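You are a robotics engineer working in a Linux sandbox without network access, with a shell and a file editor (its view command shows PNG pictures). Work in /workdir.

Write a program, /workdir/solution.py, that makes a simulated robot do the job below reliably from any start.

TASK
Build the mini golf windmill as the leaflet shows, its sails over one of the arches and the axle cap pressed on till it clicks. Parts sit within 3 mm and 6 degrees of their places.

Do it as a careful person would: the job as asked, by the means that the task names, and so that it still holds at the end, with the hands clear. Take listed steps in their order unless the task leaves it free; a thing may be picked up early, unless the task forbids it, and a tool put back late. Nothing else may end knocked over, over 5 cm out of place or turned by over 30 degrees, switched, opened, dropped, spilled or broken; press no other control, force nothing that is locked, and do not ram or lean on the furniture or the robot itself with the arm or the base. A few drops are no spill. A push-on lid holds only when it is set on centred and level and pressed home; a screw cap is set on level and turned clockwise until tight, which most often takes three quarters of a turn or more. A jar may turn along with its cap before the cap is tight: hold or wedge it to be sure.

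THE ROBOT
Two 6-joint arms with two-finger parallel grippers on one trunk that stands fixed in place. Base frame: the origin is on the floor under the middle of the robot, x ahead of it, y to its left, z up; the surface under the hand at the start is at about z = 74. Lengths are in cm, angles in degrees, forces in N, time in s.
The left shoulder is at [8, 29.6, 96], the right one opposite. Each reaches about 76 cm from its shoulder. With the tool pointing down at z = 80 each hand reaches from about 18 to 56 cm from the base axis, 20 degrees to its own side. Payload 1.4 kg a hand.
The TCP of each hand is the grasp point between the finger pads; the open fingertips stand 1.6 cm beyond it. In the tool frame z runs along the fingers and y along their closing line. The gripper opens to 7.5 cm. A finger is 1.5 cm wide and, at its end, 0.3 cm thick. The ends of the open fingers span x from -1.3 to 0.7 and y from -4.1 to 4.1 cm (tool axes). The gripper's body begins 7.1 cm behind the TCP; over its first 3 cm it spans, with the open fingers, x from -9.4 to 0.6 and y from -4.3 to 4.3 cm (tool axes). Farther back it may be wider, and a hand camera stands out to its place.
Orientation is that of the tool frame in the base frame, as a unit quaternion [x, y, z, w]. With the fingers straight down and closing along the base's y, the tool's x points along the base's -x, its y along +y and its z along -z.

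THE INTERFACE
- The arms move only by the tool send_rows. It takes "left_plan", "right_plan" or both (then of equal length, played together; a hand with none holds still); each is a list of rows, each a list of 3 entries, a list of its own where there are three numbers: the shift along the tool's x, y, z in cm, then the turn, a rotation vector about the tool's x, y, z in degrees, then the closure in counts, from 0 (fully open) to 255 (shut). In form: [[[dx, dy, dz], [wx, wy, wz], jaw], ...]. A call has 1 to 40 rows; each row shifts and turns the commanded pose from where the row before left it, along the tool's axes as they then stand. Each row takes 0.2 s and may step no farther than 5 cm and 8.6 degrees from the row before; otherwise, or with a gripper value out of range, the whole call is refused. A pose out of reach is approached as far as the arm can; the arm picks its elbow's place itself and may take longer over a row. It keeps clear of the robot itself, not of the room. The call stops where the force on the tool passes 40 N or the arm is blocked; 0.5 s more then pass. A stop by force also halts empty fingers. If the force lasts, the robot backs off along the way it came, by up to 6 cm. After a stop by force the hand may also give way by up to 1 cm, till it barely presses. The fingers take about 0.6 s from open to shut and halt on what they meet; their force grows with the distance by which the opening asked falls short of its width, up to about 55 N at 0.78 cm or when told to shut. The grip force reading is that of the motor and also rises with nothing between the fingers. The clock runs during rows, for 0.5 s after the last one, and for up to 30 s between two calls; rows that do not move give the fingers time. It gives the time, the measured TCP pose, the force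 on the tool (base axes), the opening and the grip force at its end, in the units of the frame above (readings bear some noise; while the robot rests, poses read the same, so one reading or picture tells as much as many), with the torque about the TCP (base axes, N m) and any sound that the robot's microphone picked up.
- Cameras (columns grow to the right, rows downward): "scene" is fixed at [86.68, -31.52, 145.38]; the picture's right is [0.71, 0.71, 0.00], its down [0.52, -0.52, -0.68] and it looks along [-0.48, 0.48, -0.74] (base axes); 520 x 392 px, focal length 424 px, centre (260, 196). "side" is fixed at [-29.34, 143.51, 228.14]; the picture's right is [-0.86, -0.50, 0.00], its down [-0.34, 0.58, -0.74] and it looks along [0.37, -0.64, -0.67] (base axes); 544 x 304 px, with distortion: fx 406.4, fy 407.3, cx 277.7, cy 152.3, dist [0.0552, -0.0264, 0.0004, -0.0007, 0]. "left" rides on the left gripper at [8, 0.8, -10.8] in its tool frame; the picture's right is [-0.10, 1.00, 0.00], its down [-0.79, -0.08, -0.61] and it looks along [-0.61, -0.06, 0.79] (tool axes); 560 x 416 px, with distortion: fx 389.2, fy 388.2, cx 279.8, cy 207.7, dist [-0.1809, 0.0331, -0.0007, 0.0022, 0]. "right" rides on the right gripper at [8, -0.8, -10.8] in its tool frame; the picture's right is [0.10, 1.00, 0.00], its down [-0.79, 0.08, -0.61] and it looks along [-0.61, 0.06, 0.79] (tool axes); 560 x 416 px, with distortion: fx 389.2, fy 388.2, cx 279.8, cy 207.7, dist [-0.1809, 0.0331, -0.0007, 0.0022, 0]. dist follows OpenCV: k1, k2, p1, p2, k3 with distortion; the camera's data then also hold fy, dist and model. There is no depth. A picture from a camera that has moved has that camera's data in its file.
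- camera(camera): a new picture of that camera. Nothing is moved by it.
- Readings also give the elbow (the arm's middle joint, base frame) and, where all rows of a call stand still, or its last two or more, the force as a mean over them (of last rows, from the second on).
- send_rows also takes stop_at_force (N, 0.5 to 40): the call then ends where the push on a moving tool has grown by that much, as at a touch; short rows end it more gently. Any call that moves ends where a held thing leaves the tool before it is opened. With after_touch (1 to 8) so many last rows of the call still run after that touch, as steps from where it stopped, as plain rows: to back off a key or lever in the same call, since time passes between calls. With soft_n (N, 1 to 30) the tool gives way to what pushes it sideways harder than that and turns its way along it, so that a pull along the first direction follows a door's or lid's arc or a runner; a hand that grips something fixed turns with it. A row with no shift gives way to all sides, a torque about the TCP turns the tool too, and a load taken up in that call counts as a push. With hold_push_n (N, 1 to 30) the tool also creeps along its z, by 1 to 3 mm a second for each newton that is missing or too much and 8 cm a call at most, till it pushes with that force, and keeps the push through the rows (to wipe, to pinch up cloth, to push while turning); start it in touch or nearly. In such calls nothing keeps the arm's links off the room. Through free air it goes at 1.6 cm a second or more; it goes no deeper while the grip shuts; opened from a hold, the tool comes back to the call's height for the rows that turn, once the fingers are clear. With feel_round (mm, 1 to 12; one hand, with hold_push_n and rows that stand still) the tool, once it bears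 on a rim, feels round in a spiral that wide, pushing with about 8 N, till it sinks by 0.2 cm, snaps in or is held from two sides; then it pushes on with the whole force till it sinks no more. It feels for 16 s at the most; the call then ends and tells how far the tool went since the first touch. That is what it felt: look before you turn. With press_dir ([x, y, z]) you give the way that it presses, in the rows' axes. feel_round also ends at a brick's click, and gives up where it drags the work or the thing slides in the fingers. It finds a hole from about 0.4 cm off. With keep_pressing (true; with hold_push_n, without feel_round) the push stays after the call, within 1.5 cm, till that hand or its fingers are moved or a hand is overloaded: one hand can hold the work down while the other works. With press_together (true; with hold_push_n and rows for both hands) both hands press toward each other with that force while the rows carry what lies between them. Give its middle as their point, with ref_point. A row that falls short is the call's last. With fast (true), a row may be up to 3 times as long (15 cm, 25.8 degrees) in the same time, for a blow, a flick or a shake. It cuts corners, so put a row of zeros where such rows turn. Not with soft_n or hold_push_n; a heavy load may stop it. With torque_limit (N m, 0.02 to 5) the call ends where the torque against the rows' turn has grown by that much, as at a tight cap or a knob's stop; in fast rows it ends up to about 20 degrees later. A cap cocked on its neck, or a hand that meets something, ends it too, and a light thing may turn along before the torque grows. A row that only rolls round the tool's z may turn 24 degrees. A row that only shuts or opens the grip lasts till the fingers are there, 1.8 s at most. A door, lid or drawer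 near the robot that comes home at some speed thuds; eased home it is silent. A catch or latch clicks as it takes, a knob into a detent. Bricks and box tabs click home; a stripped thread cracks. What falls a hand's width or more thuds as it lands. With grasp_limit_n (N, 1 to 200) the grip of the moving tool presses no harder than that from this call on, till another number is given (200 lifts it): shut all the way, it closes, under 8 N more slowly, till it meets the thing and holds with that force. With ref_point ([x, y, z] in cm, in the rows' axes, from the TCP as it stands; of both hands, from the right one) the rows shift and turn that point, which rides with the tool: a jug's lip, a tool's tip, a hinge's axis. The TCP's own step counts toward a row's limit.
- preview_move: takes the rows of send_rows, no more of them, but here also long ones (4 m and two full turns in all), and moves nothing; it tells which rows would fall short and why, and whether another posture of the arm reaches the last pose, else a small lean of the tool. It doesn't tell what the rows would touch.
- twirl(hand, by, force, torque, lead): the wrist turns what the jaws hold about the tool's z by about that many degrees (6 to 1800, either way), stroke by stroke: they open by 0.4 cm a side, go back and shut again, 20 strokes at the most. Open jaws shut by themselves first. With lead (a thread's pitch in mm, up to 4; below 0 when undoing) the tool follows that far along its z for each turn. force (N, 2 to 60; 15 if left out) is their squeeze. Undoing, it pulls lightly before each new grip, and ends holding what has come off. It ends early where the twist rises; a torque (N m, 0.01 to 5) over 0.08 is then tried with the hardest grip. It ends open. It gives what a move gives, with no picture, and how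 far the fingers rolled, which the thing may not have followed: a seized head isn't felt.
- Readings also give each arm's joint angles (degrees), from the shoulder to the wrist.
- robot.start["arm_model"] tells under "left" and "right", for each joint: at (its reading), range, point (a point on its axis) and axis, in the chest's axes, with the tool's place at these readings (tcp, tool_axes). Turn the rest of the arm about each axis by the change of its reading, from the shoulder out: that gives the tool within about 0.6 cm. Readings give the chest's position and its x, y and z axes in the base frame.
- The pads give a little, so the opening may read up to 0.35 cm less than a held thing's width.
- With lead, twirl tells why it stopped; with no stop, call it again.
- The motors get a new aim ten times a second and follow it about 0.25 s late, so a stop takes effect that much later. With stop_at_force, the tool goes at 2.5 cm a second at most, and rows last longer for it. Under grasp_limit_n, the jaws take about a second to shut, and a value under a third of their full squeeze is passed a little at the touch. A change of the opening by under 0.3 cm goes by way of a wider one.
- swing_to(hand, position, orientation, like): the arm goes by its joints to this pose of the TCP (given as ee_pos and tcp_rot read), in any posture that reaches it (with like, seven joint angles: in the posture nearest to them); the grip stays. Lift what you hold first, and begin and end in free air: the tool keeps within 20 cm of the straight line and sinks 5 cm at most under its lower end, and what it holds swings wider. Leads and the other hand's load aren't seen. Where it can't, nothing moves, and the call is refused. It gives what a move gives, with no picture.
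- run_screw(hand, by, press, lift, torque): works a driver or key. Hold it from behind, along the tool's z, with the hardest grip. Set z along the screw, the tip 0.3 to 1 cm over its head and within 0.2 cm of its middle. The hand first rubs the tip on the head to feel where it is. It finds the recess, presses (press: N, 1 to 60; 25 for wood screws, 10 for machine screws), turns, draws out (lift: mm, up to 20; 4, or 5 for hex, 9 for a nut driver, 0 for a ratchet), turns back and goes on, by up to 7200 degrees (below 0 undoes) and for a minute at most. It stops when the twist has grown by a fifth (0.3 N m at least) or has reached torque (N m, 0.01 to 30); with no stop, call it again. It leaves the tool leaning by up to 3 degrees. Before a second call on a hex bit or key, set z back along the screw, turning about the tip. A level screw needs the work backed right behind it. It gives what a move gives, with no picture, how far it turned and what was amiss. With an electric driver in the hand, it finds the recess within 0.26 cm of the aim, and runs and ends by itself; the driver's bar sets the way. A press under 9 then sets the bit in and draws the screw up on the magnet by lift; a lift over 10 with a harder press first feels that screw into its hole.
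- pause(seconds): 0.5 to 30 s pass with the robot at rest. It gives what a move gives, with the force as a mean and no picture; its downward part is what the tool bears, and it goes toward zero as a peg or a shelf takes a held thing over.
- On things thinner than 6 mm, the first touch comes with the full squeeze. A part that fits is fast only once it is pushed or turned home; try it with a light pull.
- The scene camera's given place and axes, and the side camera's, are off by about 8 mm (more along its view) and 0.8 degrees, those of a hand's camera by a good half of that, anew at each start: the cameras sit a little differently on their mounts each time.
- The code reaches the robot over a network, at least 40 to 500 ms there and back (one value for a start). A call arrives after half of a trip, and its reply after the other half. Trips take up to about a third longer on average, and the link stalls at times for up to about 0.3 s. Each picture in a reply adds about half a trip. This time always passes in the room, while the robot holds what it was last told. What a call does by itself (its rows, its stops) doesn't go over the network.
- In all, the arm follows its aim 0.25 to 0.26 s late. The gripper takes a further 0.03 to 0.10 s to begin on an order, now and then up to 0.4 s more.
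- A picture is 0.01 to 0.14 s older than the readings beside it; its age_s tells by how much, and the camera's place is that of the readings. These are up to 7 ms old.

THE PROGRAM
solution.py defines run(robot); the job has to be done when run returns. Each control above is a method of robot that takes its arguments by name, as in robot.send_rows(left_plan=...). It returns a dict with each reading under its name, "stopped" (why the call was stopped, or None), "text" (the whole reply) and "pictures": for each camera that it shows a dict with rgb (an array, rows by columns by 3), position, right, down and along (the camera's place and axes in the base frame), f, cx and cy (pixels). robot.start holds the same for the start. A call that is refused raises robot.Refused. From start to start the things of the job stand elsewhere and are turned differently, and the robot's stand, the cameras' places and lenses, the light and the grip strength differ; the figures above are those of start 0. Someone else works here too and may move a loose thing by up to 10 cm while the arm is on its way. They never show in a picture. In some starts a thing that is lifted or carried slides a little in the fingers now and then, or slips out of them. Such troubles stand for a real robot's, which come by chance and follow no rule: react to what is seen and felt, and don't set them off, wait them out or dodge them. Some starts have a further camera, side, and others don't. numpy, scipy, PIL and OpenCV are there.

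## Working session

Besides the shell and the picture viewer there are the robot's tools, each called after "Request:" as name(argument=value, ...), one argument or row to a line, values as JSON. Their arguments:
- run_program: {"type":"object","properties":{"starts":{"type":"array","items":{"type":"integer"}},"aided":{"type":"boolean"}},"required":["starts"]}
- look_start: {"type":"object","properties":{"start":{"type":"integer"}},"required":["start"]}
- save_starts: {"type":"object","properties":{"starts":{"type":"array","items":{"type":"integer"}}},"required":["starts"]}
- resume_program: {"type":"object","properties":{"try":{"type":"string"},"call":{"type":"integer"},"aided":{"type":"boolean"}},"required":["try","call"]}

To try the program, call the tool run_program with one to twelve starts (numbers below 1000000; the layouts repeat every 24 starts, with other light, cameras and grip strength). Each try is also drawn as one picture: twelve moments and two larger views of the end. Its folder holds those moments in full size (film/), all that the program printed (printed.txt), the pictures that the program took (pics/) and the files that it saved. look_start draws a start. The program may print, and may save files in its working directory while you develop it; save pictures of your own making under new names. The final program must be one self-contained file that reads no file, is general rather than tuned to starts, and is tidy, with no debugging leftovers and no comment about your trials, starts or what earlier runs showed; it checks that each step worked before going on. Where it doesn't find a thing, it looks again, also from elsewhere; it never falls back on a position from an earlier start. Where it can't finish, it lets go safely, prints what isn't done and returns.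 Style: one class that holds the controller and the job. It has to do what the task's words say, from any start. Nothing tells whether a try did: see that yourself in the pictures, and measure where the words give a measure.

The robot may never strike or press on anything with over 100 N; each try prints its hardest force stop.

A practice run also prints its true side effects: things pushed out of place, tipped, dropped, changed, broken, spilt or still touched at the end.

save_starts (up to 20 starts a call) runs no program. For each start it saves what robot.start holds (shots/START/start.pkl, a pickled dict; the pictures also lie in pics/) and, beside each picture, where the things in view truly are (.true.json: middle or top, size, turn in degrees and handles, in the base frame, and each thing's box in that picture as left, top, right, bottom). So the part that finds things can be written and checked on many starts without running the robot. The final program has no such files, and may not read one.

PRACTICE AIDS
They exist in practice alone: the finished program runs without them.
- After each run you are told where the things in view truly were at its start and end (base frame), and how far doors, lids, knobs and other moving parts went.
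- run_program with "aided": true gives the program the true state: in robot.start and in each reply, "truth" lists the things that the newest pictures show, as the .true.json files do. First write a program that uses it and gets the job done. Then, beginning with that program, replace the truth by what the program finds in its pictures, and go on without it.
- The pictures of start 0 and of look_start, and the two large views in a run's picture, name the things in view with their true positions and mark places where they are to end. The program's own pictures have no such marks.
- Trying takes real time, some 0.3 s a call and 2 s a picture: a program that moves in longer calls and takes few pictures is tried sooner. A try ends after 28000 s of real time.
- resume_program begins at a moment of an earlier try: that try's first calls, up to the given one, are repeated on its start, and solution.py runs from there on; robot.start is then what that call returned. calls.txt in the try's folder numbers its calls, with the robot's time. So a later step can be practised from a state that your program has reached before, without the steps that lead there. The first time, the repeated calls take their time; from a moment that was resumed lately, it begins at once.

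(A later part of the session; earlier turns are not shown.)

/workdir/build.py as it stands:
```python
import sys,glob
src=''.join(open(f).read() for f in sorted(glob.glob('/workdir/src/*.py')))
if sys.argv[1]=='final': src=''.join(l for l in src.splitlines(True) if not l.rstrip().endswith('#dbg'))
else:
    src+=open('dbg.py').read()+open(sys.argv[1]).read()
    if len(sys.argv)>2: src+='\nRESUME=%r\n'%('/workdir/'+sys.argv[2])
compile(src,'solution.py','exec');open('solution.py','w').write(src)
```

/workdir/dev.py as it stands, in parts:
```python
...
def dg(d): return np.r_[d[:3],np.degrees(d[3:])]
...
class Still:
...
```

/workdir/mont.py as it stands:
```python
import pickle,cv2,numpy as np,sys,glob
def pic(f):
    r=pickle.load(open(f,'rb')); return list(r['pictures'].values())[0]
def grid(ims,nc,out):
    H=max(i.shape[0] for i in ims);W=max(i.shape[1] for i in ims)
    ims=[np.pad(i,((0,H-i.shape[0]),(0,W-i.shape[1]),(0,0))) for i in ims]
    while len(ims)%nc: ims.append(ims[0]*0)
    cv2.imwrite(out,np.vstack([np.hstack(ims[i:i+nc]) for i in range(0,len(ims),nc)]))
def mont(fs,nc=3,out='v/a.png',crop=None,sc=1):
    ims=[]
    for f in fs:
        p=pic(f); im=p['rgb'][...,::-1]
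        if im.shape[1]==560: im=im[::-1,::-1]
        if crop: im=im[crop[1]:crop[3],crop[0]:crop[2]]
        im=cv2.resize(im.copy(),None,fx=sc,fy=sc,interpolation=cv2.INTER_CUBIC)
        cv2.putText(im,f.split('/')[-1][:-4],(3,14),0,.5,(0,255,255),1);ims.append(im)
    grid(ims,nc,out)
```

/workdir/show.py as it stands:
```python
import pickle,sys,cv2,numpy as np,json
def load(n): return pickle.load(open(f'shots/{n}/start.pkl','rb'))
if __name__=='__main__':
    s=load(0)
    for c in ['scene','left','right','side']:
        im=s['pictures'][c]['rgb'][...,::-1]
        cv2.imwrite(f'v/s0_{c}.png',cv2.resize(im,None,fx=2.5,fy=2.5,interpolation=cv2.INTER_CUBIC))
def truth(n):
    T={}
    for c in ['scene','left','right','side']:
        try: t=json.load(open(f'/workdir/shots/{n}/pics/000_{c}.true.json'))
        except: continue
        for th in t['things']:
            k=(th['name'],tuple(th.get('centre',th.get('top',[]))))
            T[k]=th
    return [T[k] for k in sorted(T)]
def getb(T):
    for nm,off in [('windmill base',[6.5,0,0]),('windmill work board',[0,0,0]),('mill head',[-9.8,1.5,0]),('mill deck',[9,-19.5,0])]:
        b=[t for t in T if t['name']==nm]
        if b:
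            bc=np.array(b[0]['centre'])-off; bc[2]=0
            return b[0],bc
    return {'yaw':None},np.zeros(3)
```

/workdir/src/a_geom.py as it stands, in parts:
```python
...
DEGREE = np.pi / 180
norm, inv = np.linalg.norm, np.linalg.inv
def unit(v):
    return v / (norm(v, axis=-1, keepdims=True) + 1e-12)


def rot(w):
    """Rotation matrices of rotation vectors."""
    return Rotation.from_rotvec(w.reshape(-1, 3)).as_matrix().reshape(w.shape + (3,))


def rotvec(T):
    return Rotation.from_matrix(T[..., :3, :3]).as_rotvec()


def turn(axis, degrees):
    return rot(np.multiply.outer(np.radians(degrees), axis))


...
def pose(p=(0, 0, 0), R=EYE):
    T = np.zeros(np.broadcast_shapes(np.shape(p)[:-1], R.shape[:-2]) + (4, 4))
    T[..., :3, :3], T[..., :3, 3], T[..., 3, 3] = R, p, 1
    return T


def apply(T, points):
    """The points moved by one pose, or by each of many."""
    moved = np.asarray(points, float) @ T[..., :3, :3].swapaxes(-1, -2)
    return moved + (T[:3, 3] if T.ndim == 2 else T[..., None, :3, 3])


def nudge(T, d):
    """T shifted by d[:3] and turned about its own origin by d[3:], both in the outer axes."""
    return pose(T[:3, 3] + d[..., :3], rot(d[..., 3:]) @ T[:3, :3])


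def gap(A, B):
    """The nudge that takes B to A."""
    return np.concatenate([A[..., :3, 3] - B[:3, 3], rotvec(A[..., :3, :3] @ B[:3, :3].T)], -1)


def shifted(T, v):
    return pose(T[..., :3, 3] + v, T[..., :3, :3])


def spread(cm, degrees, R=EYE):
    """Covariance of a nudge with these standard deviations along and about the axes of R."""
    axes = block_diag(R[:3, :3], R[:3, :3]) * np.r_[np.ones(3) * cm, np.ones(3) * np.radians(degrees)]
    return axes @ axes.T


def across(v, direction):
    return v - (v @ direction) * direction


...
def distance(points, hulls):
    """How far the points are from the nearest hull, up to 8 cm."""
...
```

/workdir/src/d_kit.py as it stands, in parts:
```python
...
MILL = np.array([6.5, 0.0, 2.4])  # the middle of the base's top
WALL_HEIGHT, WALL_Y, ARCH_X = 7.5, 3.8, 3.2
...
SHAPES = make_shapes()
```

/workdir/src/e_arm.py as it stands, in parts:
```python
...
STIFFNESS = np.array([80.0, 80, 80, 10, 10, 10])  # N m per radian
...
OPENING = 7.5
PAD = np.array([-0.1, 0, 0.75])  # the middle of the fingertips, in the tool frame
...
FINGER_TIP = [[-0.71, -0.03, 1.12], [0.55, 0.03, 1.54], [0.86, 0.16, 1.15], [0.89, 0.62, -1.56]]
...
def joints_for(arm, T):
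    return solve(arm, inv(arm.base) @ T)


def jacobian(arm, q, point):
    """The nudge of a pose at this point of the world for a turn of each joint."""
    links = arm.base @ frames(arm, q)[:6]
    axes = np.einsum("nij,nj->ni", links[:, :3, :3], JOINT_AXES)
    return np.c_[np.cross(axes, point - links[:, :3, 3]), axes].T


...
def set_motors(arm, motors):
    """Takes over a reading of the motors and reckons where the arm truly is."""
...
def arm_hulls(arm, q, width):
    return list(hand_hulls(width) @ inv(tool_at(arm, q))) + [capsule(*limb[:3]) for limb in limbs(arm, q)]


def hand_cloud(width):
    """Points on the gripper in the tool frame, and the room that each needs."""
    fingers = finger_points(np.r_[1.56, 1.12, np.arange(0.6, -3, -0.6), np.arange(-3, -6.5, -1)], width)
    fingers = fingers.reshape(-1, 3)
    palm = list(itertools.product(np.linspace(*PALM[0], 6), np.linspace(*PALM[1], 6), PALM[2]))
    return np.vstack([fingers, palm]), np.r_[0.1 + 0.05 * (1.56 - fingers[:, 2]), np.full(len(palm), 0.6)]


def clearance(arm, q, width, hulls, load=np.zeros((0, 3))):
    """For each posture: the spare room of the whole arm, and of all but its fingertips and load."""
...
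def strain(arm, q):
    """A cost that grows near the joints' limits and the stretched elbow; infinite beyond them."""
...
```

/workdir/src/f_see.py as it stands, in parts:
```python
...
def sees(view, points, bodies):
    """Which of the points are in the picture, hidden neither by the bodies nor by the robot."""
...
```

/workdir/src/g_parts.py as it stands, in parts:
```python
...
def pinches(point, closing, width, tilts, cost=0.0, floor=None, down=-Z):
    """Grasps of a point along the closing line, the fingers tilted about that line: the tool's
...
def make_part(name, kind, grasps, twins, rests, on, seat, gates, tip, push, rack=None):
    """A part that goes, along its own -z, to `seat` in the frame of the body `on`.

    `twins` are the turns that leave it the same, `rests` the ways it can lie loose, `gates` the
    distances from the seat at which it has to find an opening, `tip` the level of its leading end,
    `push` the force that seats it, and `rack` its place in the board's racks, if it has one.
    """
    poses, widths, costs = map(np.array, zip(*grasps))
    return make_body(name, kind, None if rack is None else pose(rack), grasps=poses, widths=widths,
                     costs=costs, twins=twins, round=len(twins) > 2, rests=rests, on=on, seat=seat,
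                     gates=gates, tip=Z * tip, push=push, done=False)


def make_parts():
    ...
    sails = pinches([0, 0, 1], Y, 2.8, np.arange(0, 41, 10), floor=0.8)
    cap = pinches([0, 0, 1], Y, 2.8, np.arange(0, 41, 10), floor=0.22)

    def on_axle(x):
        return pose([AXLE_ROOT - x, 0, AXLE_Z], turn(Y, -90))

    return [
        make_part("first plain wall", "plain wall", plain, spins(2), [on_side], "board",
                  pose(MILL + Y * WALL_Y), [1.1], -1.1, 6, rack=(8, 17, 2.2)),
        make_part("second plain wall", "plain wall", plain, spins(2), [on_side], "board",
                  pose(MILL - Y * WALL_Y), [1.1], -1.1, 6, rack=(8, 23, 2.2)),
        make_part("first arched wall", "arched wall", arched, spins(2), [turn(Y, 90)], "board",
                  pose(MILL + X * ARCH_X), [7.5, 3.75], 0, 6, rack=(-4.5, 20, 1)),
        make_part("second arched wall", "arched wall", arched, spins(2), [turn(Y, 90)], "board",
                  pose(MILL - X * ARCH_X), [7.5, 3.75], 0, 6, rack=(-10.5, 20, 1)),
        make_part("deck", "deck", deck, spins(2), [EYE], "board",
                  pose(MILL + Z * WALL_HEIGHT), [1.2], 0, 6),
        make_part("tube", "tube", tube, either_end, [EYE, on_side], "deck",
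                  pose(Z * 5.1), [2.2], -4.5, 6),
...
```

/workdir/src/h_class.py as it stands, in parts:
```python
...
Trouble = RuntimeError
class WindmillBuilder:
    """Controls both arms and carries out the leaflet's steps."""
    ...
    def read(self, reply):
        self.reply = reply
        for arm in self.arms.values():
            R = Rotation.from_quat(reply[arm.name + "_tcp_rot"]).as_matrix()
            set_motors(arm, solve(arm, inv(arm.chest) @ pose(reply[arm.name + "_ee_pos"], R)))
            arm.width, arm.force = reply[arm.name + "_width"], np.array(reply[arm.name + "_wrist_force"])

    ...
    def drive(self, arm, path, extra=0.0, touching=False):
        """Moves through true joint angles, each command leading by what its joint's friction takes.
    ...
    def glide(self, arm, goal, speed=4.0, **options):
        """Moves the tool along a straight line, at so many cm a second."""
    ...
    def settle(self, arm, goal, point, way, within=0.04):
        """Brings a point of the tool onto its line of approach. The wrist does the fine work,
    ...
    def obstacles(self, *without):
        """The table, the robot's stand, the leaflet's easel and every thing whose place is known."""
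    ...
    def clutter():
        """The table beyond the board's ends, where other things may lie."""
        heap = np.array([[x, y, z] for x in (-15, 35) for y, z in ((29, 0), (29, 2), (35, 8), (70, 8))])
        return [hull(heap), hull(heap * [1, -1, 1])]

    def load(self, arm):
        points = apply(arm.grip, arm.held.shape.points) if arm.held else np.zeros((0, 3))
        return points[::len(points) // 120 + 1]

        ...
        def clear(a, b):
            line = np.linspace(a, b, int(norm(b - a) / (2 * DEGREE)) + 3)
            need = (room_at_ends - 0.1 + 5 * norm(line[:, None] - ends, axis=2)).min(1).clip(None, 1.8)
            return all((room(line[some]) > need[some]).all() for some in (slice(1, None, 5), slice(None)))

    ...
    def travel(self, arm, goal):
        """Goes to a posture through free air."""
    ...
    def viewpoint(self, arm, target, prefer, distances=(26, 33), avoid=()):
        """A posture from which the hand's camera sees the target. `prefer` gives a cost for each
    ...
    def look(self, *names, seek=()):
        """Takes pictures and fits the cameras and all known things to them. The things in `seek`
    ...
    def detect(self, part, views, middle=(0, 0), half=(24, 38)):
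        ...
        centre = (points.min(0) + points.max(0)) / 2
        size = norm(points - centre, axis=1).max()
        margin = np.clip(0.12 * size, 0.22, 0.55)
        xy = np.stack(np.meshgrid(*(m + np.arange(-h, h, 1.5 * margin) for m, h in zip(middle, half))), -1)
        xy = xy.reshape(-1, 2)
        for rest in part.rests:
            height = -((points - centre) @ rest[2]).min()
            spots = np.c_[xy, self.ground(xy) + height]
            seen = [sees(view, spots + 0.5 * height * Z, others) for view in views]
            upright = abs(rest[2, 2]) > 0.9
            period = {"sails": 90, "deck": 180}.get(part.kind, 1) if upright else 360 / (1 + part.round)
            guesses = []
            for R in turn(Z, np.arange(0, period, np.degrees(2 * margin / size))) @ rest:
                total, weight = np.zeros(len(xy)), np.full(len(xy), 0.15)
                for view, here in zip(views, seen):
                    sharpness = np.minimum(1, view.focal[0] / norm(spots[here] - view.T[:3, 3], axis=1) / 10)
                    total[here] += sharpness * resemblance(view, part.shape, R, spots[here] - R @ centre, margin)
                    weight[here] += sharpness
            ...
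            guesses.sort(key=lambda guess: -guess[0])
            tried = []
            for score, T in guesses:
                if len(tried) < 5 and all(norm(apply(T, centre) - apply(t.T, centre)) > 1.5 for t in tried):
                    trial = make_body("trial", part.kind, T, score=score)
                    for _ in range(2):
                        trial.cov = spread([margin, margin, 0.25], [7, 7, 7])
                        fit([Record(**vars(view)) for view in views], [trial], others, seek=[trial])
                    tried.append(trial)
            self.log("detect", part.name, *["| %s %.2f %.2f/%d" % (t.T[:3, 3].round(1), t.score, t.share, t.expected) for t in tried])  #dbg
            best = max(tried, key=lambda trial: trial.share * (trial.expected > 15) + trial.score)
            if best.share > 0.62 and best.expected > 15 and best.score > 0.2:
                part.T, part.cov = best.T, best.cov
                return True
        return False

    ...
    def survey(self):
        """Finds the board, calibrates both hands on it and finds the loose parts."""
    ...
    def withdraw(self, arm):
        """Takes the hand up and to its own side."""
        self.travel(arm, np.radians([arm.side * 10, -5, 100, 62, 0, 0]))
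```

Request:
run_program(
  starts=[9,11],
  aided=true,
)

```text
start 9: the program ran to its end; ended at 43 s after 38 calls; force stops 0; side effects: none; picture: runs/006_start9/film.png
truly, at the start (base frame, cm): plain mill wall middle [52.0, 22.0, 80.0], turned 0.0 degrees; arched mill wall middle [33.5, 19.0, 78.7], turned -90.0 degrees; plain mill wall middle [52.0, 16.0, 80.0], turned 0.0 degrees; arched mill wall middle [39.5, 19.0, 78.7], turned -90.0 degrees; mill deck middle [53.0, -20.5, 76.0], turned -90.0 degrees; tower tube middle [35.5, 8.5, 79.1], turned -90.0 degrees; mill head middle [34.2, 0.5, 78.9], turned -90.0 degrees; cork spacer middle [26.8, -0.9, 74.8], turned 179.0 degrees; sail cross middle [34.7, -19.6, 75.5], turned -90.0 degrees; yellow axle cap middle [39.4, -7.4, 75.2], turned -135.0 degrees; green long-sleeved shirt middle [43.1, 40.1, 76.6], its own corners (two of the hem, then the upper outer ends) [[38.5, 39.5, 74.3], [38.0, 43.9, 74.1], [45.6, 46.2, 75.6], [51.0, 36.5, 74.4]], the middle of its top edge [46.4, 49.9, 74.2], 17% lying open; windmill base middle [50.5, -1.0, 75.5], turned -90.0 degrees; windmill work board middle [44.0, -1.0, 75.5], turned -90.0 degrees; red t-shirt middle [40.2, -43.0, 76.2], its own corners (two of the hem, then the upper outer ends) [[35.1, -45.4, 74.3], [40.6, -42.4, 74.2], [43.4, -49.2, 74.1], [35.8, -31.5, 74.1]], the middle of its top edge [44.7, -39.5, 74.2], 22% lying open
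truly, at the end (base frame, cm): plain mill wall middle [52.0, 22.0, 80.0], turned 0.0 degrees; arched mill wall middle [33.5, 19.0, 78.7], turned -90.0 degrees; plain mill wall middle [52.0, 16.0, 80.0], turned 0.0 degrees; arched mill wall middle [39.5, 19.0, 78.7], turned -90.0 degrees; mill deck middle [53.0, -20.5, 76.0], turned -90.0 degrees; tower tube middle [35.5, 8.5, 79.1], turned -90.0 degrees; mill head middle [34.2, 0.5, 78.9], turned -90.0 degrees; cork spacer middle [26.8, -0.9, 74.8], turned 179.0 degrees; sail cross middle [34.7, -19.6, 75.5], turned -90.0 degrees; yellow axle cap middle [39.4, -7.4, 75.2], turned -135.0 degrees; red t-shirt middle [40.2, -43.0, 76.2], its own corners (two of the hem, then the upper outer ends) [[35.1, -45.4, 74.3], [40.6, -42.4, 74.2], [43.4, -49.2, 74.1], [35.8, -31.5, 74.1]], the middle of its top edge [44.7, -39.5, 74.2], 22% lying open; green long-sleeved shirt middle [43.1, 40.1, 76.6], its own corners (two of the hem, then the upper outer ends) [[38.5, 39.5, 74.3], [38.0, 43.9, 74.1], [45.6, 46.2, 75.6], [51.0, 36.5, 74.4]], the middle of its top edge [46.4, 49.9, 74.2], 17% lying open; folded t-shirt middle [66.1, -40.0, 77.1], turned -89.0 degrees; folded t-shirt middle [66.0, -40.9, 75.0], turned -91.0 degrees; windmill work board middle [44.0, -1.0, 75.5], turned -90.0 degrees
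deck est-true [-0.01 -0.01  0.07] true [  9.  -19.5   2. ] tilt 0 yaw -90.0
tube est-true [-0.01  0.02  0.03] true [-8.5  9.5  5.1] tilt 0 yaw -90.0
head est-true [0.02 0.   0.05] true [-9.8  1.5  4.9] tilt 90 yaw -90.0
spacer est-true [-0.02  0.01 -0.01] true [-17.2   0.1   0.8] tilt 0 yaw 179.0
sails est-true [-0.02  0.01  0.04] true [ -9.3 -18.6   1.5] tilt 0 yaw -90.0
cap est-true [-0.02  0.01  0.02] true [-4.6 -6.4  1.2] tilt 0 yaw -135.0
left [ 0.93 -0.96  0.84  0.46  0.13  3.49] [-0.16 -0.28 -0.18 -0.86 -0.71 -0.96  0.04  0.23  0.29  0.66  0.77  0.64]
right [ 0.76 -1.56  0.82 -1.05 -0.23 -0.9 ] [-0.1  -0.33  0.07 -0.88 -0.73 -0.66  0.13  0.21  0.27  0.39  0.48  0.75]

start 11: the program ran to its end; ended at 39 s after 38 calls; force stops 0; side effects: none; picture: runs/006_start11/film.png
truly, at the start (base frame, cm): plain mill wall middle [47.0, 12.0, 80.0], turned 0.0 degrees; arched mill wall middle [28.5, 9.0, 78.7], turned -90.0 degrees; plain mill wall middle [47.0, 6.0, 80.0], turned 0.0 degrees; arched mill wall middle [34.5, 9.0, 78.7], turned -90.0 degrees; mill deck middle [48.0, -30.5, 76.0], turned -90.0 degrees; tower tube middle [52.1, 23.8, 76.2], turned 172.0 degrees; mill head middle [29.2, -9.5, 78.9], turned -90.0 degrees; cork spacer middle [27.9, 19.6, 74.8], turned 14.0 degrees; sail cross middle [32.5, -30.0, 75.5], turned -90.0 degrees; yellow axle cap middle [27.8, -1.8, 75.2], turned 121.0 degrees; green long-sleeved shirt middle [38.1, 30.1, 76.6], its own corners (two of the hem, then the upper outer ends) [[33.5, 29.5, 74.3], [33.0, 33.9, 74.1], [40.6, 36.2, 75.6], [46.0, 26.5, 74.4]], the middle of its top edge [41.4, 39.9, 74.2], 17% lying open; windmill base middle [45.5, -11.0, 75.5], turned -90.0 degrees;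 windmill work board middle [39.0, -11.0, 75.5], turned -90.0 degrees; windmill leaflet middle [67.3, -14.8, 87.3], turned -96.0 degrees; red t-shirt middle [35.2, -53.0, 76.2], its own corners (two of the hem, then the upper outer ends) [[30.1, -55.4, 74.3], [35.6, -52.4, 74.2], [38.4, -59.2, 74.1], [30.8, -41.5, 74.1]], the middle of its top edge [39.7, -49.5, 74.2], 22% lying open; folded t-shirt middle [61.1, -50.0, 77.1], turned -89.0 degrees
truly, at the end (base frame, cm): plain mill wall middle [47.0, 12.0, 80.0], turned 0.0 degrees; arched mill wall middle [28.5, 9.0, 78.7], turned -90.0 degrees; plain mill wall middle [47.0, 6.0, 80.0], turned 0.0 degrees; arched mill wall middle [34.5, 9.0, 78.7], turned -90.0 degrees; mill deck middle [48.0, -30.5, 76.0], turned -90.0 degrees; tower tube middle [52.1, 23.8, 76.2], turned 172.0 degrees; mill head middle [29.2, -9.5, 78.9], turned -90.0 degrees; cork spacer middle [27.9, 19.6, 74.8], turned 14.0 degrees; sail cross middle [32.5, -30.0, 75.5], turned -90.0 degrees; yellow axle cap middle [27.8, -1.8, 75.2], turned 121.0 degrees; green long-sleeved shirt middle [38.1, 30.1, 76.6], its own corners (two of the hem, then the upper outer ends) [[33.5, 29.5, 74.3], [33.0, 33.9, 74.1], [40.6, 36.2, 75.6], [46.0, 26.5, 74.4]], the middle of its top edge [41.4, 39.9, 74.2], 17% lying open; red t-shirt middle [35.2, -53.0, 76.2], its own corners (two of the hem, then the upper outer ends) [[30.1, -55.4, 74.3], [35.6, -52.4, 74.2], [38.4, -59.2, 74.1], [30.8, -41.5, 74.1]], the middle of its top edge [39.7, -49.5, 74.2], 22% lying open; windmill base middle [45.5, -11.0, 75.5], turned -90.0 degrees; folded t-shirt middle [61.1, -50.0, 77.1], turned -89.0 degrees; folded t-shirt middle [61.0, -50.9, 75.0], turned -91.0 degrees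; windmill work board middle [39.0, -11.0, 75.5], turned -90.0 degrees
deck est-true [ 0.02 -0.02  0.04] true [  9.  -19.5   2. ] tilt 0 yaw -90.0
tube est-true [  8.27 -56.71   1.77] true [13.1 34.8  2.2] tilt 90 yaw 172.0
head est-true [0.02 0.   0.03] true [-9.8  1.5  4.9] tilt 90 yaw -90.0
spacer est-true [-0.04 -0.04  0.05] true [-11.1  30.6   0.8] tilt 0 yaw 14.0
sails est-true [ 0.   -0.03  0.04] true [ -6.5 -19.    1.5] tilt 0 yaw -90.0
cap est-true [-0.01  0.    0.02] true [-11.2   9.2   1.2] tilt 0 yaw 121.0
left [ 0.07 -0.78  1.44 -0.11  0.87 -0.51] [-0.13 -0.3  -0.06 -0.62 -0.72 -0.75  0.05  0.36  0.25  0.48  0.91  0.7 ]
right [-0.08  0.92  0.17 -1.2  -1.94 -2.52] [-0.06 -0.19 -0.41 -0.46 -0.59 -0.68  0.07  0.29  0.23  0.6   0.68  0.7 ]
```

```bash
cd /workdir && grep -v '^2' runs/006_start11/log.txt | cut -c3-230; grep detect runs/006_start9/log.txt | cut -c3-230;  grep miss runs/006_start9/log.txt | cut -c14-230
```

```text
   2     1 board scene [ 37.56 -10.66  73.93] [ 0.19  0.29 -0.24] 0.48 0.92/370
   2     1 board side [ 38.79 -11.98  73.5 ] [-0.72 -0.27 -0.26] 0.31 0.93/135
   3     1 in step left [-0.06 -0.    0.   -0.    0.    0.06] 2.2
   4     1 travel left 1 7 [ 10.  -5. 100.  62.   0.   0.] [-2.23 45.85 28.3 ]
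   6     1 in step right [0. 0. 0. 0. 0. 0.] 5.2
   7     1 travel right 1 8 [-10.  -5. 100.  62.   0.   0.] [ -1.94 -24.56  28.3 ]
  10     2 look scene 0.93 of 576 [-0.4   0.18  0.11 -0.13 -0.27 -0.03] #9
  10     2 look side 0.93 of 231 [-0.63  0.12  0.43  0.61  0.33 -0.04] #10
  10     2     boboar 0.92/501 fiplai 0.98/75 seplai 0.96/74 fiarch 0.93/60 search 0.89/62 hehead 0.97/34
  11     2 travel left 1 14 [-30.3   15.8  106.44  42.28  20.91 -68.04] [-4.36 13.42 18.27]
  13     2 look left 0.94 of 696 [-1.42  0.92 -0.23 -0.15  1.27  0.29] #13
  13     2     boboar 0.93/444 fiplai 0.93/76 seplai 1.00/46 fiarch 0.86/33 search 1.00/64 hehead 1.00/30
  13     2 mount left 1.0 [ 0.27  0.35 -0.01 -0.14  0.31  0.15]
  14     2 travel left 1 6 [-37.72  32.47  85.33  63.07  32.77 -74.9 ] [-9.11  7.32 19.04]
  16     2 look left 0.95 of 436 [-0.06  0.06 -0.09  0.02  0.1   0.17] #16
  16     2     boboar 0.94/308 fiarch 0.95/29 hehead 0.99/98
  16     2 mount left 1.0 [ 0.27  0.36 -0.01 -0.1   0.28  0.14]
  17     2 travel left 1 8 [-19.69  11.32 109.6   61.1   16.18 -80.71] [-7.85 23.18 18.2 ]
  19     2 look left 0.98 of 539 [-0.21 -0.13  0.09 -0.36 -0.47 -0.33] #19
  19     2     boboar 0.98/317 fiplai 0.94/65 seplai 1.00/6 fiarch 0.99/94 search 1.00/55
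  19     2 mount left 1.0 [ 0.27  0.36 -0.01 -0.07  0.3   0.13]
  20     2 travel left 1 7 [  0.27  17.3  108.9   41.53  34.76 -64.99] [ 2.66 28.67 18.59]
  22     2 look left 0.96 of 482 [ 0.08 -0.19  0.23 -0.43 -0.25 -0.19] #22
  22     2     boboar 0.97/217 fiplai 0.99/120 seplai 0.96/113 fiarch 0.85/25 search 0.94/5
  23     2 travel left 1 15 [ 10.  -5. 100.  62.   0.   0.] [-2.99 46.48 28.52]
  25     2 travel right 1 8 [  4.05  17.12 102.21  63.85 -14.03  12.88] [ -3.43 -12.38  17.44]
  27     2 look right 0.96 of 563 [-1.5  -0.4   0.29  2.   -1.53  1.87] #27
  27     2     boboar 0.95/389 fiplai 0.99/76 fiarch 0.92/21 search 1.00/3 hehead 0.99/71
  27     2 mount right 0.98 [-0.08  0.04 -0.65  0.06  0.3  -0.09]
  28     2 travel right 1 20 [ 32.41   0.26 121.12  59.67   1.3  -67.05] [-10.45 -10.6   16.58]
  30     3 look right 0.96 of 351 [ 0.15  0.44  0.07 -0.69  0.89  0.32] #30
  30     3     boboar 0.96/290 hehead 0.99/61
  30     3 mount right 0.97 [-0.07  0.03 -0.63  0.02  0.18 -0.11]
  31     3 travel right 1 8 [ 14.52  -2.27 130.54  55.2   24.14 -62.48] [-11.01 -24.26  17.24]
  33     3 look right 1.00 of 113 [-0.02  0.07 -0.12  0.69  0.1   0.13] #33
  33     3     boboar 1.00/113
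  33     3 mount right 0.98 [-0.09  0.02 -0.65 -0.02  0.31 -0.12]
  34     3 travel right 1 10 [ -4.58   3.18 124.55  33.73   5.72 -49.28] [ -2.44 -26.63  15.27]
  36     3 look right 0.97 of 164 [ 0.25  0.04 -0.04 -0.02 -0.6   0.25] #36
  36     3     boboar 0.97/148 hehead 1.00/16
  37     3 travel right 1 12 [-10.  -5. 100.  62.   0.   0.] [ -3.85 -24.44  28.74]
  38     9 detect sails | [ -6.5 -19.    0.6] 0.59 0.99/915 | [ -6.5 -19.    0.6] 0.26 0.99/915 | [ -4.4 -21.1   0.6] 0.26 0.29/804 | [ -6.5 -19.    0.6] 0.25 0.99/915 | [ -6.5 -19.    0.6] 0.25 0.99/915
  38    15 detect deck | [  9.  -19.5   0.6] 0.48 1.00/566 | [ 8.  19.1  2.2] 0.43 0.53/510 | [ 8.5 20.   1.6] 0.40 0.64/390 | [ 7.6 15.6  2.1] 0.39 0.43/484 | [ 10.3 -18.5   0.5] 0.39 0.64/461
  38    17 detect tube | [ 21.4 -21.9   4. ] 0.34 0.69/75 | [ 23.7 -19.7   4.4] 0.34 0.61/80 | [ 20.8 -17.4   4. ] 0.33 0.67/123 | [ 20.  -16.5   4.6] 0.32 0.53/139 | [ 19.  -22.6   4.8] 0.31 0.64/81
  38    19 detect cap | [-11.2   9.2   0.6] 0.54 0.94/61 | [ 15.  -32.8   0.2] 0.24 0.52/51 | [-3.4 25.   2.2] 0.23 0.15/31 | [ 23.1 -29.   -0.1] 0.20 0.20/26 | [ 19.9 -29.3  -0.1] 0.19 0.16/22
  38    22 detect spacer | [-11.1  30.6   0.8] 0.39 0.98/44 | [-3.3 25.2  3.1] 0.30 0.47/35 | [-3.4 15.   3.3] 0.30 0.55/60 | [-10.2  20.7   3.5] 0.29 0.46/43 | [-5.2 19.8  3.5] 0.29 0.39/69
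  38    22 STATE survey call 38 t 39.4
  38     8 detect sails | [ -9.3 -18.6   0.6] 0.52 0.99/775 | [ -9.3 -18.6   0.6] 0.26 0.99/775 | [ -9.3 -18.6   0.6] 0.24 0.99/775 | [ -7.2 -20.6   1. ] 0.23 0.23/781 | [ -9.3 -18.6   0.6] 0.23 0.99/775
  38    15 detect deck | [  9.  -19.5   0.7] 0.53 1.00/851 | [ 8.7 19.   0.9] 0.42 0.67/233 | [ 8.5 20.   1.7] 0.39 0.65/351 | [-8.  18.8  2.1] 0.37 0.47/477 | [ 10.1 -18.6   0.9] 0.37 0.53/775
  38    17 detect tube | [-8.5  9.5  5.1] 0.49 0.98/273 | [ 14.9 -37.3   3.9] 0.35 0.38/78 | [ -9.8 -19.4   5. ] 0.35 0.23/290 | [ 12.8 -36.9   4.2] 0.33 0.35/94 | [-8.5  9.5  5.1] 0.32 0.97/273
  38    20 detect cap | [-4.6 -6.4  0.6] 0.63 0.96/76 | [ 20.5 -32.2   0.3] 0.24 0.27/29 | [ 14.2 -32.5  -0.1] 0.24 0.32/31 | [ 14.  -34.   -0.1] 0.21 0.30/30 | [ 20.1 -34.9   0.4] 0.20 0.23/24
  38    23 detect spacer | [-17.2   0.1   0.8] 0.46 0.99/73 | [-11.7  24.9   3.3] 0.30 0.40/31 | [-9.8 14.9  3.3] 0.29 0.42/87 | [-3.2 25.   3. ] 0.29 0.42/37 | [ 4.8 17.5  2.5] 0.28 0.51/46
  miss [-0.11 -0.06 -0.25 -0.16  0.36  0.31] moved [-22.91  -9.8   -3.49 -10.81   0.89 -31.89]
  miss [-0.   -0.33  0.36 -0.02  0.67  0.04] moved [-38.37 -16.46   5.15 -11.41   0.92 -27.98]
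  miss [ 0.09  0.08 -0.19 -0.25 -0.42  0.1 ] moved [-24.37  26.83  -1.87 -11.25  23.37 -52.54]
  miss [-0.05  0.09  0.22 -0.04  0.1   0.2 ] moved [ -5.9   -1.64   9.5   -0.65   9.39 -29.32]
  miss [ 0.16 -0.13  0.27  0.33  0.11 -0.01] moved [ 27.11  -6.21   0.9   14.32 -12.28  17.17]
  miss [ 0.07  0.25 -0.32  0.9  -0.23  0.03] moved [ 12.97   7.79   7.57 -39.11  23.16 -20.54]
  miss [ 0.13 -0.15 -0.05 -0.07  0.2  -0.1 ] moved [-10.39 -26.28 -17.28  36.47 -43.84  81.84]
  miss [-0.02  0.33 -0.14  0.12  0.35 -0.52] moved [ 11.07  24.47  11.66 -23.96 -34.95  66.36]
  miss [-0.05 -0.19 -0.35  0.37 -0.37  0.49] moved [13.01 -5.82 -5.99 23.85 -0.94  8.07]
  miss [ 0.05 -0.05  0.01  0.45 -0.13  0.11] moved [-28.62  -2.96   5.1    2.04  10.68 -10.92]
  miss [-0.13  0.07 -0.34  0.26  0.15 -0.08] moved [ -7.32  12.4   -5.4  -22.47 -18.49  12.71]
  miss [ 0.06  0.51 -0.51  0.22 -0.21  0.01] moved [ 11.17 -25.88  -8.22  22.06  43.17 -75.06]
```

```bash
cd /workdir && python3 - <<'EOF'
s=open('src/h_class.py').read()
s=s.replace("""            seen = [sees(view, spots + 0.5 * height * Z, others) for view in views]
""","""            free = distance(spots, self.obstacles()) > 0.5 * min(height, 1)
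            seen = [free & sees(view, spots + 0.5 * height * Z, others) for view in views]
""")
s=s.replace("""                    tried.append(trial)
""","""                    tried.append(trial)
                    if trial.share > 0.9 and trial.expected > 30:
                        break
""")
s=s.replace("best.share > 0.62 and","best.share > 0.8 and")
s+='''
    # ------------------------------------------------------------ picking up

    def reach_costs(self, arm, tools, width, hulls, back):
        """The cost of standing at each of the tool poses, and of coming there from `back`."""
        flat = tools.reshape(-1, 4, 4)
        q = joints_for(arm, flat)
        cost = strain(arm, q) + 0.5 * strain(arm, joints_for(arm, shifted(flat, back)))
        some = np.isfinite(cost)
        if some.any():
            room, bulk = clearance(arm, q[some], width, hulls)
            heap = clearance(arm, q[some], width, self.clutter())[1]
            cost[some] += np.where(room < 0, np.inf, np.exp(-bulk.clip(0) / 0.6)) + 0.3 * (1 - heap).clip(0)
        return cost.reshape(tools.shape[:-2])

    def seats(self, part):
        """The equal poses in which the part may end, and the way in which it goes there."""
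        seat = self.bodies[part.on].T @ part.seat
        return seat @ part.twins, -seat[:3, 2]

    def grasp_costs(self, arm, part, poses, back):
        """The cost of each grasp (columns) of the part in each of the poses (rows)."""
        cost = np.zeros((len(poses), len(part.grasps)))
        for width in np.unique(part.widths):
            some = part.widths == width
            cost[:, some] = self.reach_costs(arm, poses[:, None] @ part.grasps[some], width + 2,
                                             self.obstacles(part), back)
        return cost

    def plan_grasp(self, part):
        """The arm and the grasp that suit both the part's place and its seat best."""
        seats, way = self.seats(part)
        options = []
        for arm in self.arms.values():
            pick = self.grasp_costs(arm, part, part.T @ part.twins, 5 * Z)
            place = self.grasp_costs(arm, part, seats, -way * (part.gates[0] + 2))
            cost = pick + place.min(0) + part.costs
            twin, i = np.unravel_index(cost.argmin(), cost.shape)
            options.append((cost.min(), arm, part.twins[twin] @ part.grasps[i], part.widths[i]))
            self.log("plan", part.name, arm.name, "%.2f = %.2f + %.2f + %.2f" % (cost.min(), pick[twin, i], place.min(0)[i], part.costs[i]), "best %.2f %.2f" % (pick.min(), place.min()), apply(part.grasps[i], PAD), part.grasps[i][:3, 2], joints_for(arm, seats[place[:, i].argmin()] @ part.grasps[i]) / DEGREE)  #dbg
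        cost, *choice = min(options, key=lambda option: option[0])
        if not np.isfinite(cost):
            raise Trouble(f"no hand can take the {part.name} to its place")
        return choice

    def confirm(self, part, *cameras):
        """Measures a part anew. False if it is no longer where it was."""
        part.cov = spread(0.25, 2.5)
        self.look(*cameras, seek=[part])
        self.log("confirm", part.name, "%.2f/%d" % (part.share, part.expected), part.T[:3, 3], self.tru(part))  #dbg
        return part.share > 0.7 or part.expected < 12

    def make_room(self, arm, tools):
        """Takes the other arm away if it stands near these poses of the tool."""
        other = self.other(arm)
        hulls = arm_hulls(other, other.q, other.width)
        if clearance(arm, joints_for(arm, np.array(tools)), OPENING, hulls)[0].min() < 5:
            self.withdraw(other)

    def pick_up(self, part):
        arm, grasp, width = self.plan_grasp(part)
        tool = part.T @ grasp
        up = unit(across(Z, tool[:3, 1]))
        above = 1.5 + (apply(part.T, part.shape.points) @ up).max() - (apply(tool, FINGER_TIP) @ up).min()
        self.make_room(arm, [tool, shifted(tool, 5 * up)])
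        self.grip(arm, width + 2)
        self.travel(arm, joints_for(arm, shifted(tool, above * up)))
        if not self.confirm(part, arm.name):
            raise Trouble(f"the {part.name} has moved")
        self.settle(arm, shifted(part.T @ grasp, above * up), PAD, up, within=0.2)
        self.glide(arm, shifted(part.T @ grasp, 0.3 * up))
        if not self.confirm(part, arm.name):
            raise Trouble(f"the {part.name} has moved")
        self.glide(arm, part.T @ grasp)
        self.settle(arm, part.T @ grasp, PAD, up, within=0.08)
        grip = inv(arm.tool) @ part.T
        self.grip(arm, 0)
        self.log("gripped", arm.width, self.reply[arm.name + "_finger_force"], dg(gap(grip, inv(grasp))))  #dbg
        if not -0.45 < arm.width - width < 0.3:
            raise Trouble(f"the fingers missed the {part.name}")
        arm.held, arm.grip = part, nudge(inv(grasp), gap(grip, inv(grasp)) * [1, 0, 1, 0, 1, 0])
        self.glide(arm, shifted(arm.tool, 4.5 * Z), speed=2.5)
        return arm

    # ------------------------------------------------------------ fitting

    def goal_of(self, part):
        """Of the equal poses in which the part may end, the nearest to its present one."""
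        seats, way = self.seats(part)
        goal = seats[norm(gap(seats, part.T)[:, 3:], axis=1).argmin()]
        return goal @ pose(R=rot(Z * part.round * rotvec(inv(goal) @ part.T))), way

    def misfit(self, part):
        """How far the part's leading end is before its seat and beside its way, and its tilt."""
        goal, way = self.goal_of(part)
        d = gap(part.T @ pose(part.tip), goal @ pose(part.tip))
        return -d[:3] @ way, norm(across(d[:3], way)), norm(d[3:]) / DEGREE

    def carry(self, arm, part):
        """Brings the part before its seat, with the other hand's camera watching from the side."""
        seats, way = self.seats(part)
        back = -way * (part.gates[0] + 2)
        tools = seats @ inv(arm.grip)
        cost = self.reach_costs(arm, tools, arm.width + 1, self.obstacles(), back)
        if not np.isfinite(cost.min()):
            raise Trouble(f"the {part.name} lies badly in the fingers")
        tool, seat = tools[cost.argmin()], seats[cost.argmin()]
        postures = joints_for(arm, np.array([tool, shifted(tool, back)]))
        target = seat[:3, 3] - way * min(part.gates[0] + 1, 6)
        own = unit(apply(tool, arm.mount[:3, 3]) - target)
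        side = unit(np.cross(way, own))
        avoid = [h for q in postures for h in arm_hulls(arm, q, arm.width)]
        other = self.other(arm)
        if other.jaw:
            self.grip(other, OPENING)
        self.travel(other, self.viewpoint(other, target, lambda back: 2 * (1 - abs(back @ side)), avoid=avoid))
        self.travel(arm, postures[1])

    def measure(self, arm, part):
        """Measures the held part and its seat with both hands' cameras."""
        part.cov = spread([0.35, 0.15, 0.35], [1.5, 4, 1.5], arm.tool)
        self.look(*self.arms, seek=[part])
        self.log("measure", part.name, "%.2f/%d" % (part.share, part.expected), dg(gap(part.T @ pose(part.tip), self.goal_of(part)[0] @ pose(part.tip))), "sd", dg(np.sqrt(np.diag(part.cov))), "grip", dg(gap(arm.grip, pose()))[:3], self.tru(part))  #dbg
        return self.misfit(part)

    def tool_for(self, arm, part, depth):
        """The tool's pose that puts the held part so far before its seat."""
        goal, way = self.goal_of(part)
        return shifted(goal, -way * depth) @ inv(arm.grip)

    def push(self, arm, point, force):
        """By how much each command has to lead so that the arm presses with this force at the point."""
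        return jacobian(arm, arm.q, point)[:3].T @ force / 100 / STIFFNESS
'''
open('src/h_class.py','w').write(s)
s=open('src/g_parts.py').read()
s=s.replace("""    poses, widths, costs = map(np.array, zip(*grasps))
""","""    fitting = [(T, width, cost + 1 + T[2, 2]) for T, width, cost in grasps
               if distance(apply(T, hand_cloud(width + 0.5)[0]), SHAPES[kind].hulls).min() > 0.05]
    poses, widths, costs = map(np.array, zip(*fitting))
""")
open('src/g_parts.py','w').write(s)
EOF
cat > t3.py <<'EOF'
exec(open('dev.py').read())
out=[]
WindmillBuilder.log=lambda s,*a,**k:out.append(a)
def ideal(n):
    b=WindmillBuilder(Still(load(n)));T=truth(n);O=getb(T)[1]+[0,0,74]
    for a in b.arms.values(): a.base=shifted(a.base,-O);set_motors(a,a.motors)
    for t in T:
        for nm,k,dz,dy in[('mill deck','deck',1.4,90),('sail cross','sails',.9,45),('tower tube','tube',0,0),('cork spacer','spacer',0,0),('yellow axle cap','cap',.62,0)]:
            if t['name']==nm: b.bodies[k].T=pose(t['centre']-O-Z*dz,turn(Z,t['yaw']+dy)@turn(Y,90*(t['tilt']>80)))
    return b
if __name__=='__main__':
  for n in range(24):
    b=ideal(n);t=time.time();row=[]
    for p in b.parts:
        out.clear()
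        if p.T is None: row.append('   none   ')
        else:
            try:
                a,g,w=b.plan_grasp(p);c=min(float(o[3].split()[0]) for o in out);row.append('%s%3.0f %4.1f '%(a.name[0],np.degrees(np.arccos(-g[2,2]*(1 if len(p.twins)<40 or g[2,2]<0 else -1))),c))
            except Trouble: row.append(' FAIL     ')
        p.T=b.seats(p)[0][0]
    print('%2d'%n,getb(truth(n))[1][:2].round(),'%.0fs'%(time.time()-t),*row)
  print([len(p.grasps) for p in b.parts])
EOF
python3 t3.py
```

```text
 0 [49.  9.] 0s l 30  0.2  l 30  0.3   FAIL      l 30  0.9  r 40  0.9  l 30  0.4  l 40  0.4  l 10  0.2  r 10  0.1  r 10  0.1 
 1 [ 39. -11.] 0s l 30  0.3  r 40  0.6  r 30  0.4  r 20  0.3  r 20  0.1  r 20  0.1  r 20  0.3  r 20  0.5  r 20  0.3  l 20  0.3 
 2 [ 39. -11.] 0s l 30  0.3  r 40  0.6  r 30  0.4  r 20  0.3  r 20  0.1  r 20  0.2  r 20  0.3  l 10  0.3  r 20  0.3  l 10  0.3 
 3 [44.  4.] 0s l 20  0.2  l 30  0.2  l 40  1.3  l 30  0.5  r 30  0.3  l 30  0.3  l 40  0.3  r 10  0.2  r 10  0.1  l 10  0.4 
 4 [49.  4.] 0s l 30  0.2  l 40  0.4   FAIL      l 40  0.9  r 40  0.4  l 40  0.3  l 50  0.5  r 10  0.2  r 10  0.1  l  0  0.3 
 5 [39.  4.] 0s l 20  0.1  l 20  0.2  l 30  0.5  l 20  0.4  r 30  0.2  r 40  0.3  l 20  0.8  l 10  0.5  r 20  0.2  r 20  0.3 
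 6 [39.  4.] 0s l 20  0.1  l 20  0.2  l 30  0.5  l 20  0.4  r 30  0.2  l 30  0.2  l 20  0.8  r 10  0.3  r 20  0.2  r 10  0.3 
 7 [49. -6.] 0s l 40  0.5   FAIL       FAIL      r 40  0.9  r 30  0.3  r 40  0.3  r 40  0.4  r 10  0.4  r 10  0.1  r 10  0.1 
 8 [44. -6.] 0s l 30  0.3  l 40  1.0  r 40  1.1  r 30  0.4  r 30  0.2  r 30  0.2  r 40  0.3  l 10  0.2  r 20  0.2  l 10  0.2 
 9 [44. -1.] 0s l 30  0.2  l 40  0.4  r 50  1.6  l 30  0.6  r 30  0.2  r 30  0.3  r 40  0.4  r 10  0.3  r 20  0.2  l 20  0.4 
10 [44. -1.] 0s l 30  0.2  l 40  0.4  r 50  1.5  l 30  0.6  r 30  0.2  r 30  0.3  r 40  0.4  r 20  0.3  r 20  0.2  l 10  0.2 
11 [ 39. -11.] 0s l 30  0.3  r 40  0.6  r 30  0.4  r 20  0.3  r 20  0.1  l 50  2.9  r 20  0.3  l 10  1.2  r 20  0.3  l 20  0.3 
12 [34.  9.] 0s l 10  0.1  l 10  0.1  l 20  0.4  l 20  0.8  r 30  0.2  l 20  0.3  l 20  0.5  l 20  1.0  r 20  0.2  r 20  0.4 
13 [49. -6.] 0s l 40  0.5  l 50  2.2   FAIL      r 40  0.9  r 30  0.3  r 40  0.3  r 40  0.4  l 10  0.3  r 10  0.1  l 10  0.5 
14 [39. -6.] 0s l 30  0.2  l 40  0.4  r 30  0.5  r 20  0.3  r 20  0.1  r 20  0.1  r 20  0.5  l 10  0.3  r 20  0.3  l 10  0.3 
15 [ 44. -11.] 0s l 40  0.5  r 50  1.2  r 40  0.9  r 20  0.4  r 20  0.2  r 30  0.2  r 30  0.2  r 20  0.3  r 20  0.2  l 30  0.4 
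16 [49.  9.] 0s l 30  0.2  l 30  0.3   FAIL      l 30  0.8  r 40  0.9  l 30  0.3  l 40  0.4  l 10  0.3  r 10  0.1  r 10  0.1 
17 [39.  4.] 0s l 20  0.1  l 20  0.2  l 30  0.5  l 20  0.4  r 30  0.2  l 20  0.2  l 20  0.8  l 10  0.7  r 20  0.2  l 10  0.5 
18 [39.  9.] 0s l 20  0.1  l 20  0.1  l 20  0.5  l 20  0.4  r 30  0.3  l 20  0.1  l 20  0.3  r 10  0.4  r 20  0.2  r 20  0.3 
19 [44. -6.] 0s l 30  0.3  l 40  0.6  r 40  1.1  r 30  0.5  r 30  0.2  r 30  0.2  r 40  0.3  l 10  0.8  r 20  0.2  r 10  0.2 
20 [49.  9.] 0s l 30  0.2  l 30  0.3   FAIL      l 30  0.8  r 50  0.8  l 40  0.3  l 40  0.4  l 10  0.2  r 10  0.1  r 10  0.1 
21 [39. -6.] 0s l 30  0.2  l 40  0.4  r 30  0.5  r 20  0.3  r 20  0.1  l 40  0.3  r 20  0.5  l 10  0.4  r 20  0.3  r 20  0.3 
22 [44. -6.] 0s l 30  0.3  l 40  0.6  r 40  1.1  r 30  0.5  r 30  0.2  r 30  0.2  r 40  0.3  l 10  0.5  r 20  0.2  r 20  0.2 
23 [44.  9.] 0s l 20  0.1  l 30  0.2  l 40  1.1  l 20  0.4  r 40  0.4  l 30  0.4  l 30  0.3  r 10  0.2  r 20  0.1  r 40  0.6 
[90, 90, 238, 238, 284, 44, 72, 14, 10, 10]
```

```bash
cd /workdir && cat > t4.py <<'EOF'
__name__='x';exec(open('t3.py').read())
for n,k in ((0,2),(4,2),(7,2),(7,1)):
    b=ideal(n)
    for p in b.parts[:k]: p.T=b.seats(p)[0][0]
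    p=b.parts[k];ax=X if k==2 else Y;al=Y if k==2 else X
    seats,way=b.seats(p)
    for a in b.arms.values():
      print(n,p.name,a.name)
      tilts=np.arange(-90,91,10)
      for y in (-4.6,-2.2,0,2.2,4.6):
        G=np.array([g[0] for g in pinches(al*y+Z*6.5,ax,.6,tilts)])
        row=[]
        for T,back,H in((p.T,4*Z,b.obstacles(p)),(seats[0],Z*(p.gates[0]+1),b.obstacles(p)),(seats[0],Z*(p.gates[0]+1),[])):
            c=b.reach_costs(a,T@G,2.2,H,back).reshape(-1,2).T
            row.append('/'.join(''.join('.' if not np.isfinite(x) else str(min(9,int(x*2))) for x in r) for r in c))
        print('%4.1f'%y,'  '.join(row))
EOF
python3 t4.py
```

```text
0 first arched wall left
-4.6 ...3000000000....../....0000000014.....  .................../...................  ..1................/..422..............
-2.2 ....1000000000...../..830000000002.....  .................../...................  ..2................/..312..............
 0.0 ....3000000000...../...31000000001.....  .................../...................  ..2................/..312..............
 2.2 .....100000000...../...421000000002....  .................../...................  ..3................/..32...............
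 4.6 .....2000000000..../....32000000001....  .................../...................  .................../...................
0 first arched wall right
-4.6 .................../...................  .................../...................  .................../................112
-2.2 .................../...................  .................../...................  .................../................112
 0.0 .................../...................  .................../...................  .................../.................11
 2.2 .................../...................  .................../...................  .................../.................11
 4.6 .................../...................  .................../...................  .................../.................11
4 first arched wall left
-4.6 ..510000001......../....00000001.......  .................../...................  .21................/...................
-2.2 ...310000001......./..62000000002......  .................../...................  ..1................/...33..............
 0.0 ...420000000......./..62100000001......  .................../...................  ..1................/..422..............
 2.2 ....20000000......./..73110000000......  .................../...................  ..2................/..312..............
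 4.6 ....300000000....../...3210000000......  .................../...................  ..2................/..312..............
4 first arched wall right
-4.6 .................../...................  .................../...................  ...............4.../................13.
-2.2 .................../...................  .................../...................  .................../................12.
 0.0 .................../...................  .................../...................  .................../................113
 2.2 .................../...............12..  .................../...................  .................../................112
 4.6 .................../................1..  .................../...................  .................../................211
7 first arched wall left
-4.6 ..410000000......../....110012.........  .................../...................  11................./...................
-2.2 ..5200000001......./..520000012........  .................../...................  111................/...................
 0.0 ..6310000000......./..521000011........  .................../...................  211................/...................
 2.2 ..63100000001....../..5311000012.......  .................../...................  321................/...................
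 4.6 ..63100000001....../..5321000001.......  .................../...................  .21................/...................
7 first arched wall right
-4.6 .................../............00.....  .................../...................  ...............23../................2..
-2.2 .................../............00.....  .................../...................  ..............213../................2..
 0.0 .................../.............01....  .................../...................  ..............213../................1..
 2.2 .................../.............0000..  .................../...................  ..............224../................1..
 4.6 .................../..............000..  .................../...................  ..............33.../................1..
7 second plain wall left
-4.6 .....0000........../...................  .....1............./...................  000000............./...................
-2.2 .....0001........../...................  .................../...................  00000............../...................
 0.0 ...10000.........../...................  .................../...................  00000............../...................
 2.2 .....001.........../...................  ....2............../...................  00002............../...................
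 4.6 .....00............/...................  ..1................/...................  0000.............../...................
7 second plain wall right
-4.6 .................../...................  .....0000........../...................  .00000000........../...................
-2.2 .................../...................  .....000.........../...................  .0000000.........../...................
 0.0 .................../...................  .....000.........../...................  .0000000.........../...................
 2.2 .................../...................  ..100002.........../...................  20000002.........../...................
 4.6 .................../...................  ..10000............/...................  1000000............/...................
```

```bash
cd /workdir && python3 - <<'EOF'
s=open('src/g_parts.py').read()
s=s.replace("pose(MILL + Y * WALL_Y), [1.1], -1.1, 6, rack=(8, 17","pose(MILL - Y * WALL_Y), [1.1], -1.1, 6, rack=(8, 17")
s=s.replace("pose(MILL - Y * WALL_Y), [1.1], -1.1, 6, rack=(8, 23","pose(MILL + Y * WALL_Y), [1.1], -1.1, 6, rack=(8, 23")
open('src/g_parts.py','w').write(s)
EOF
cat > m2.py <<'EOF'
def put(b, p, forces):
    arm = b.pick_up(p); b.carry(arm, p); b.save(p.name)
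    b.measure(arm, p)
    for gate in p.gates:
        way = b.goal_of(p)[1]
        b.glide(arm, b.tool_for(arm, p, gate + 0.9), speed=2, touching=gate != p.gates[0])
        b.measure(arm, p)
        T = b.tool_for(arm, p, gate + 0.4)
        b.glide(arm, T, speed=1, touching=gate != p.gates[0])
        if gate == p.gates[0]: b.settle(arm, T, apply(arm.grip, p.tip), way)
        b.measure(arm, p)
        b.glide(arm, b.tool_for(arm, p, gate - 0.6), speed=1, touching=True)
        b.measure(arm, p)
    b.glide(arm, b.tool_for(arm, p, 0), speed=1.5, touching=True)
    b.measure(arm, p)
    q = arm.q
    for f in forces:
        ex = b.push(arm, apply(p.T, p.tip), way * f)
        b.drive(arm, [q] * 2, extra=ex, touching=True)
        b.log("PUSH", f, "extra", ex / DEGREE, "dq", (arm.q - q) / DEGREE, "F", arm.force)
        if f >= 10 or f == 0: b.measure(arm, p)
    arm.held = None
    b.grip(arm, arm.width + 1.5)
    b.glide(arm, shifted(arm.tool, -way * 4))
    b.confirm(p, "left", "right"); b.log("RESULT", b.misfit(p), lvl=0)
def main(b):
    b.survey(); b.save("survey")
    put(b, b.parts[0], [2, 4, 7, 10, 0])
    put(b, b.parts[1], [3, 6, 0])
    put(b, b.parts[2], [3, 6, 0])
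    put(b, b.parts[3], [3, 6, 0])
    b.save("walls")
EOF
python3 build.py m2.py
```

```text
(no output)
```

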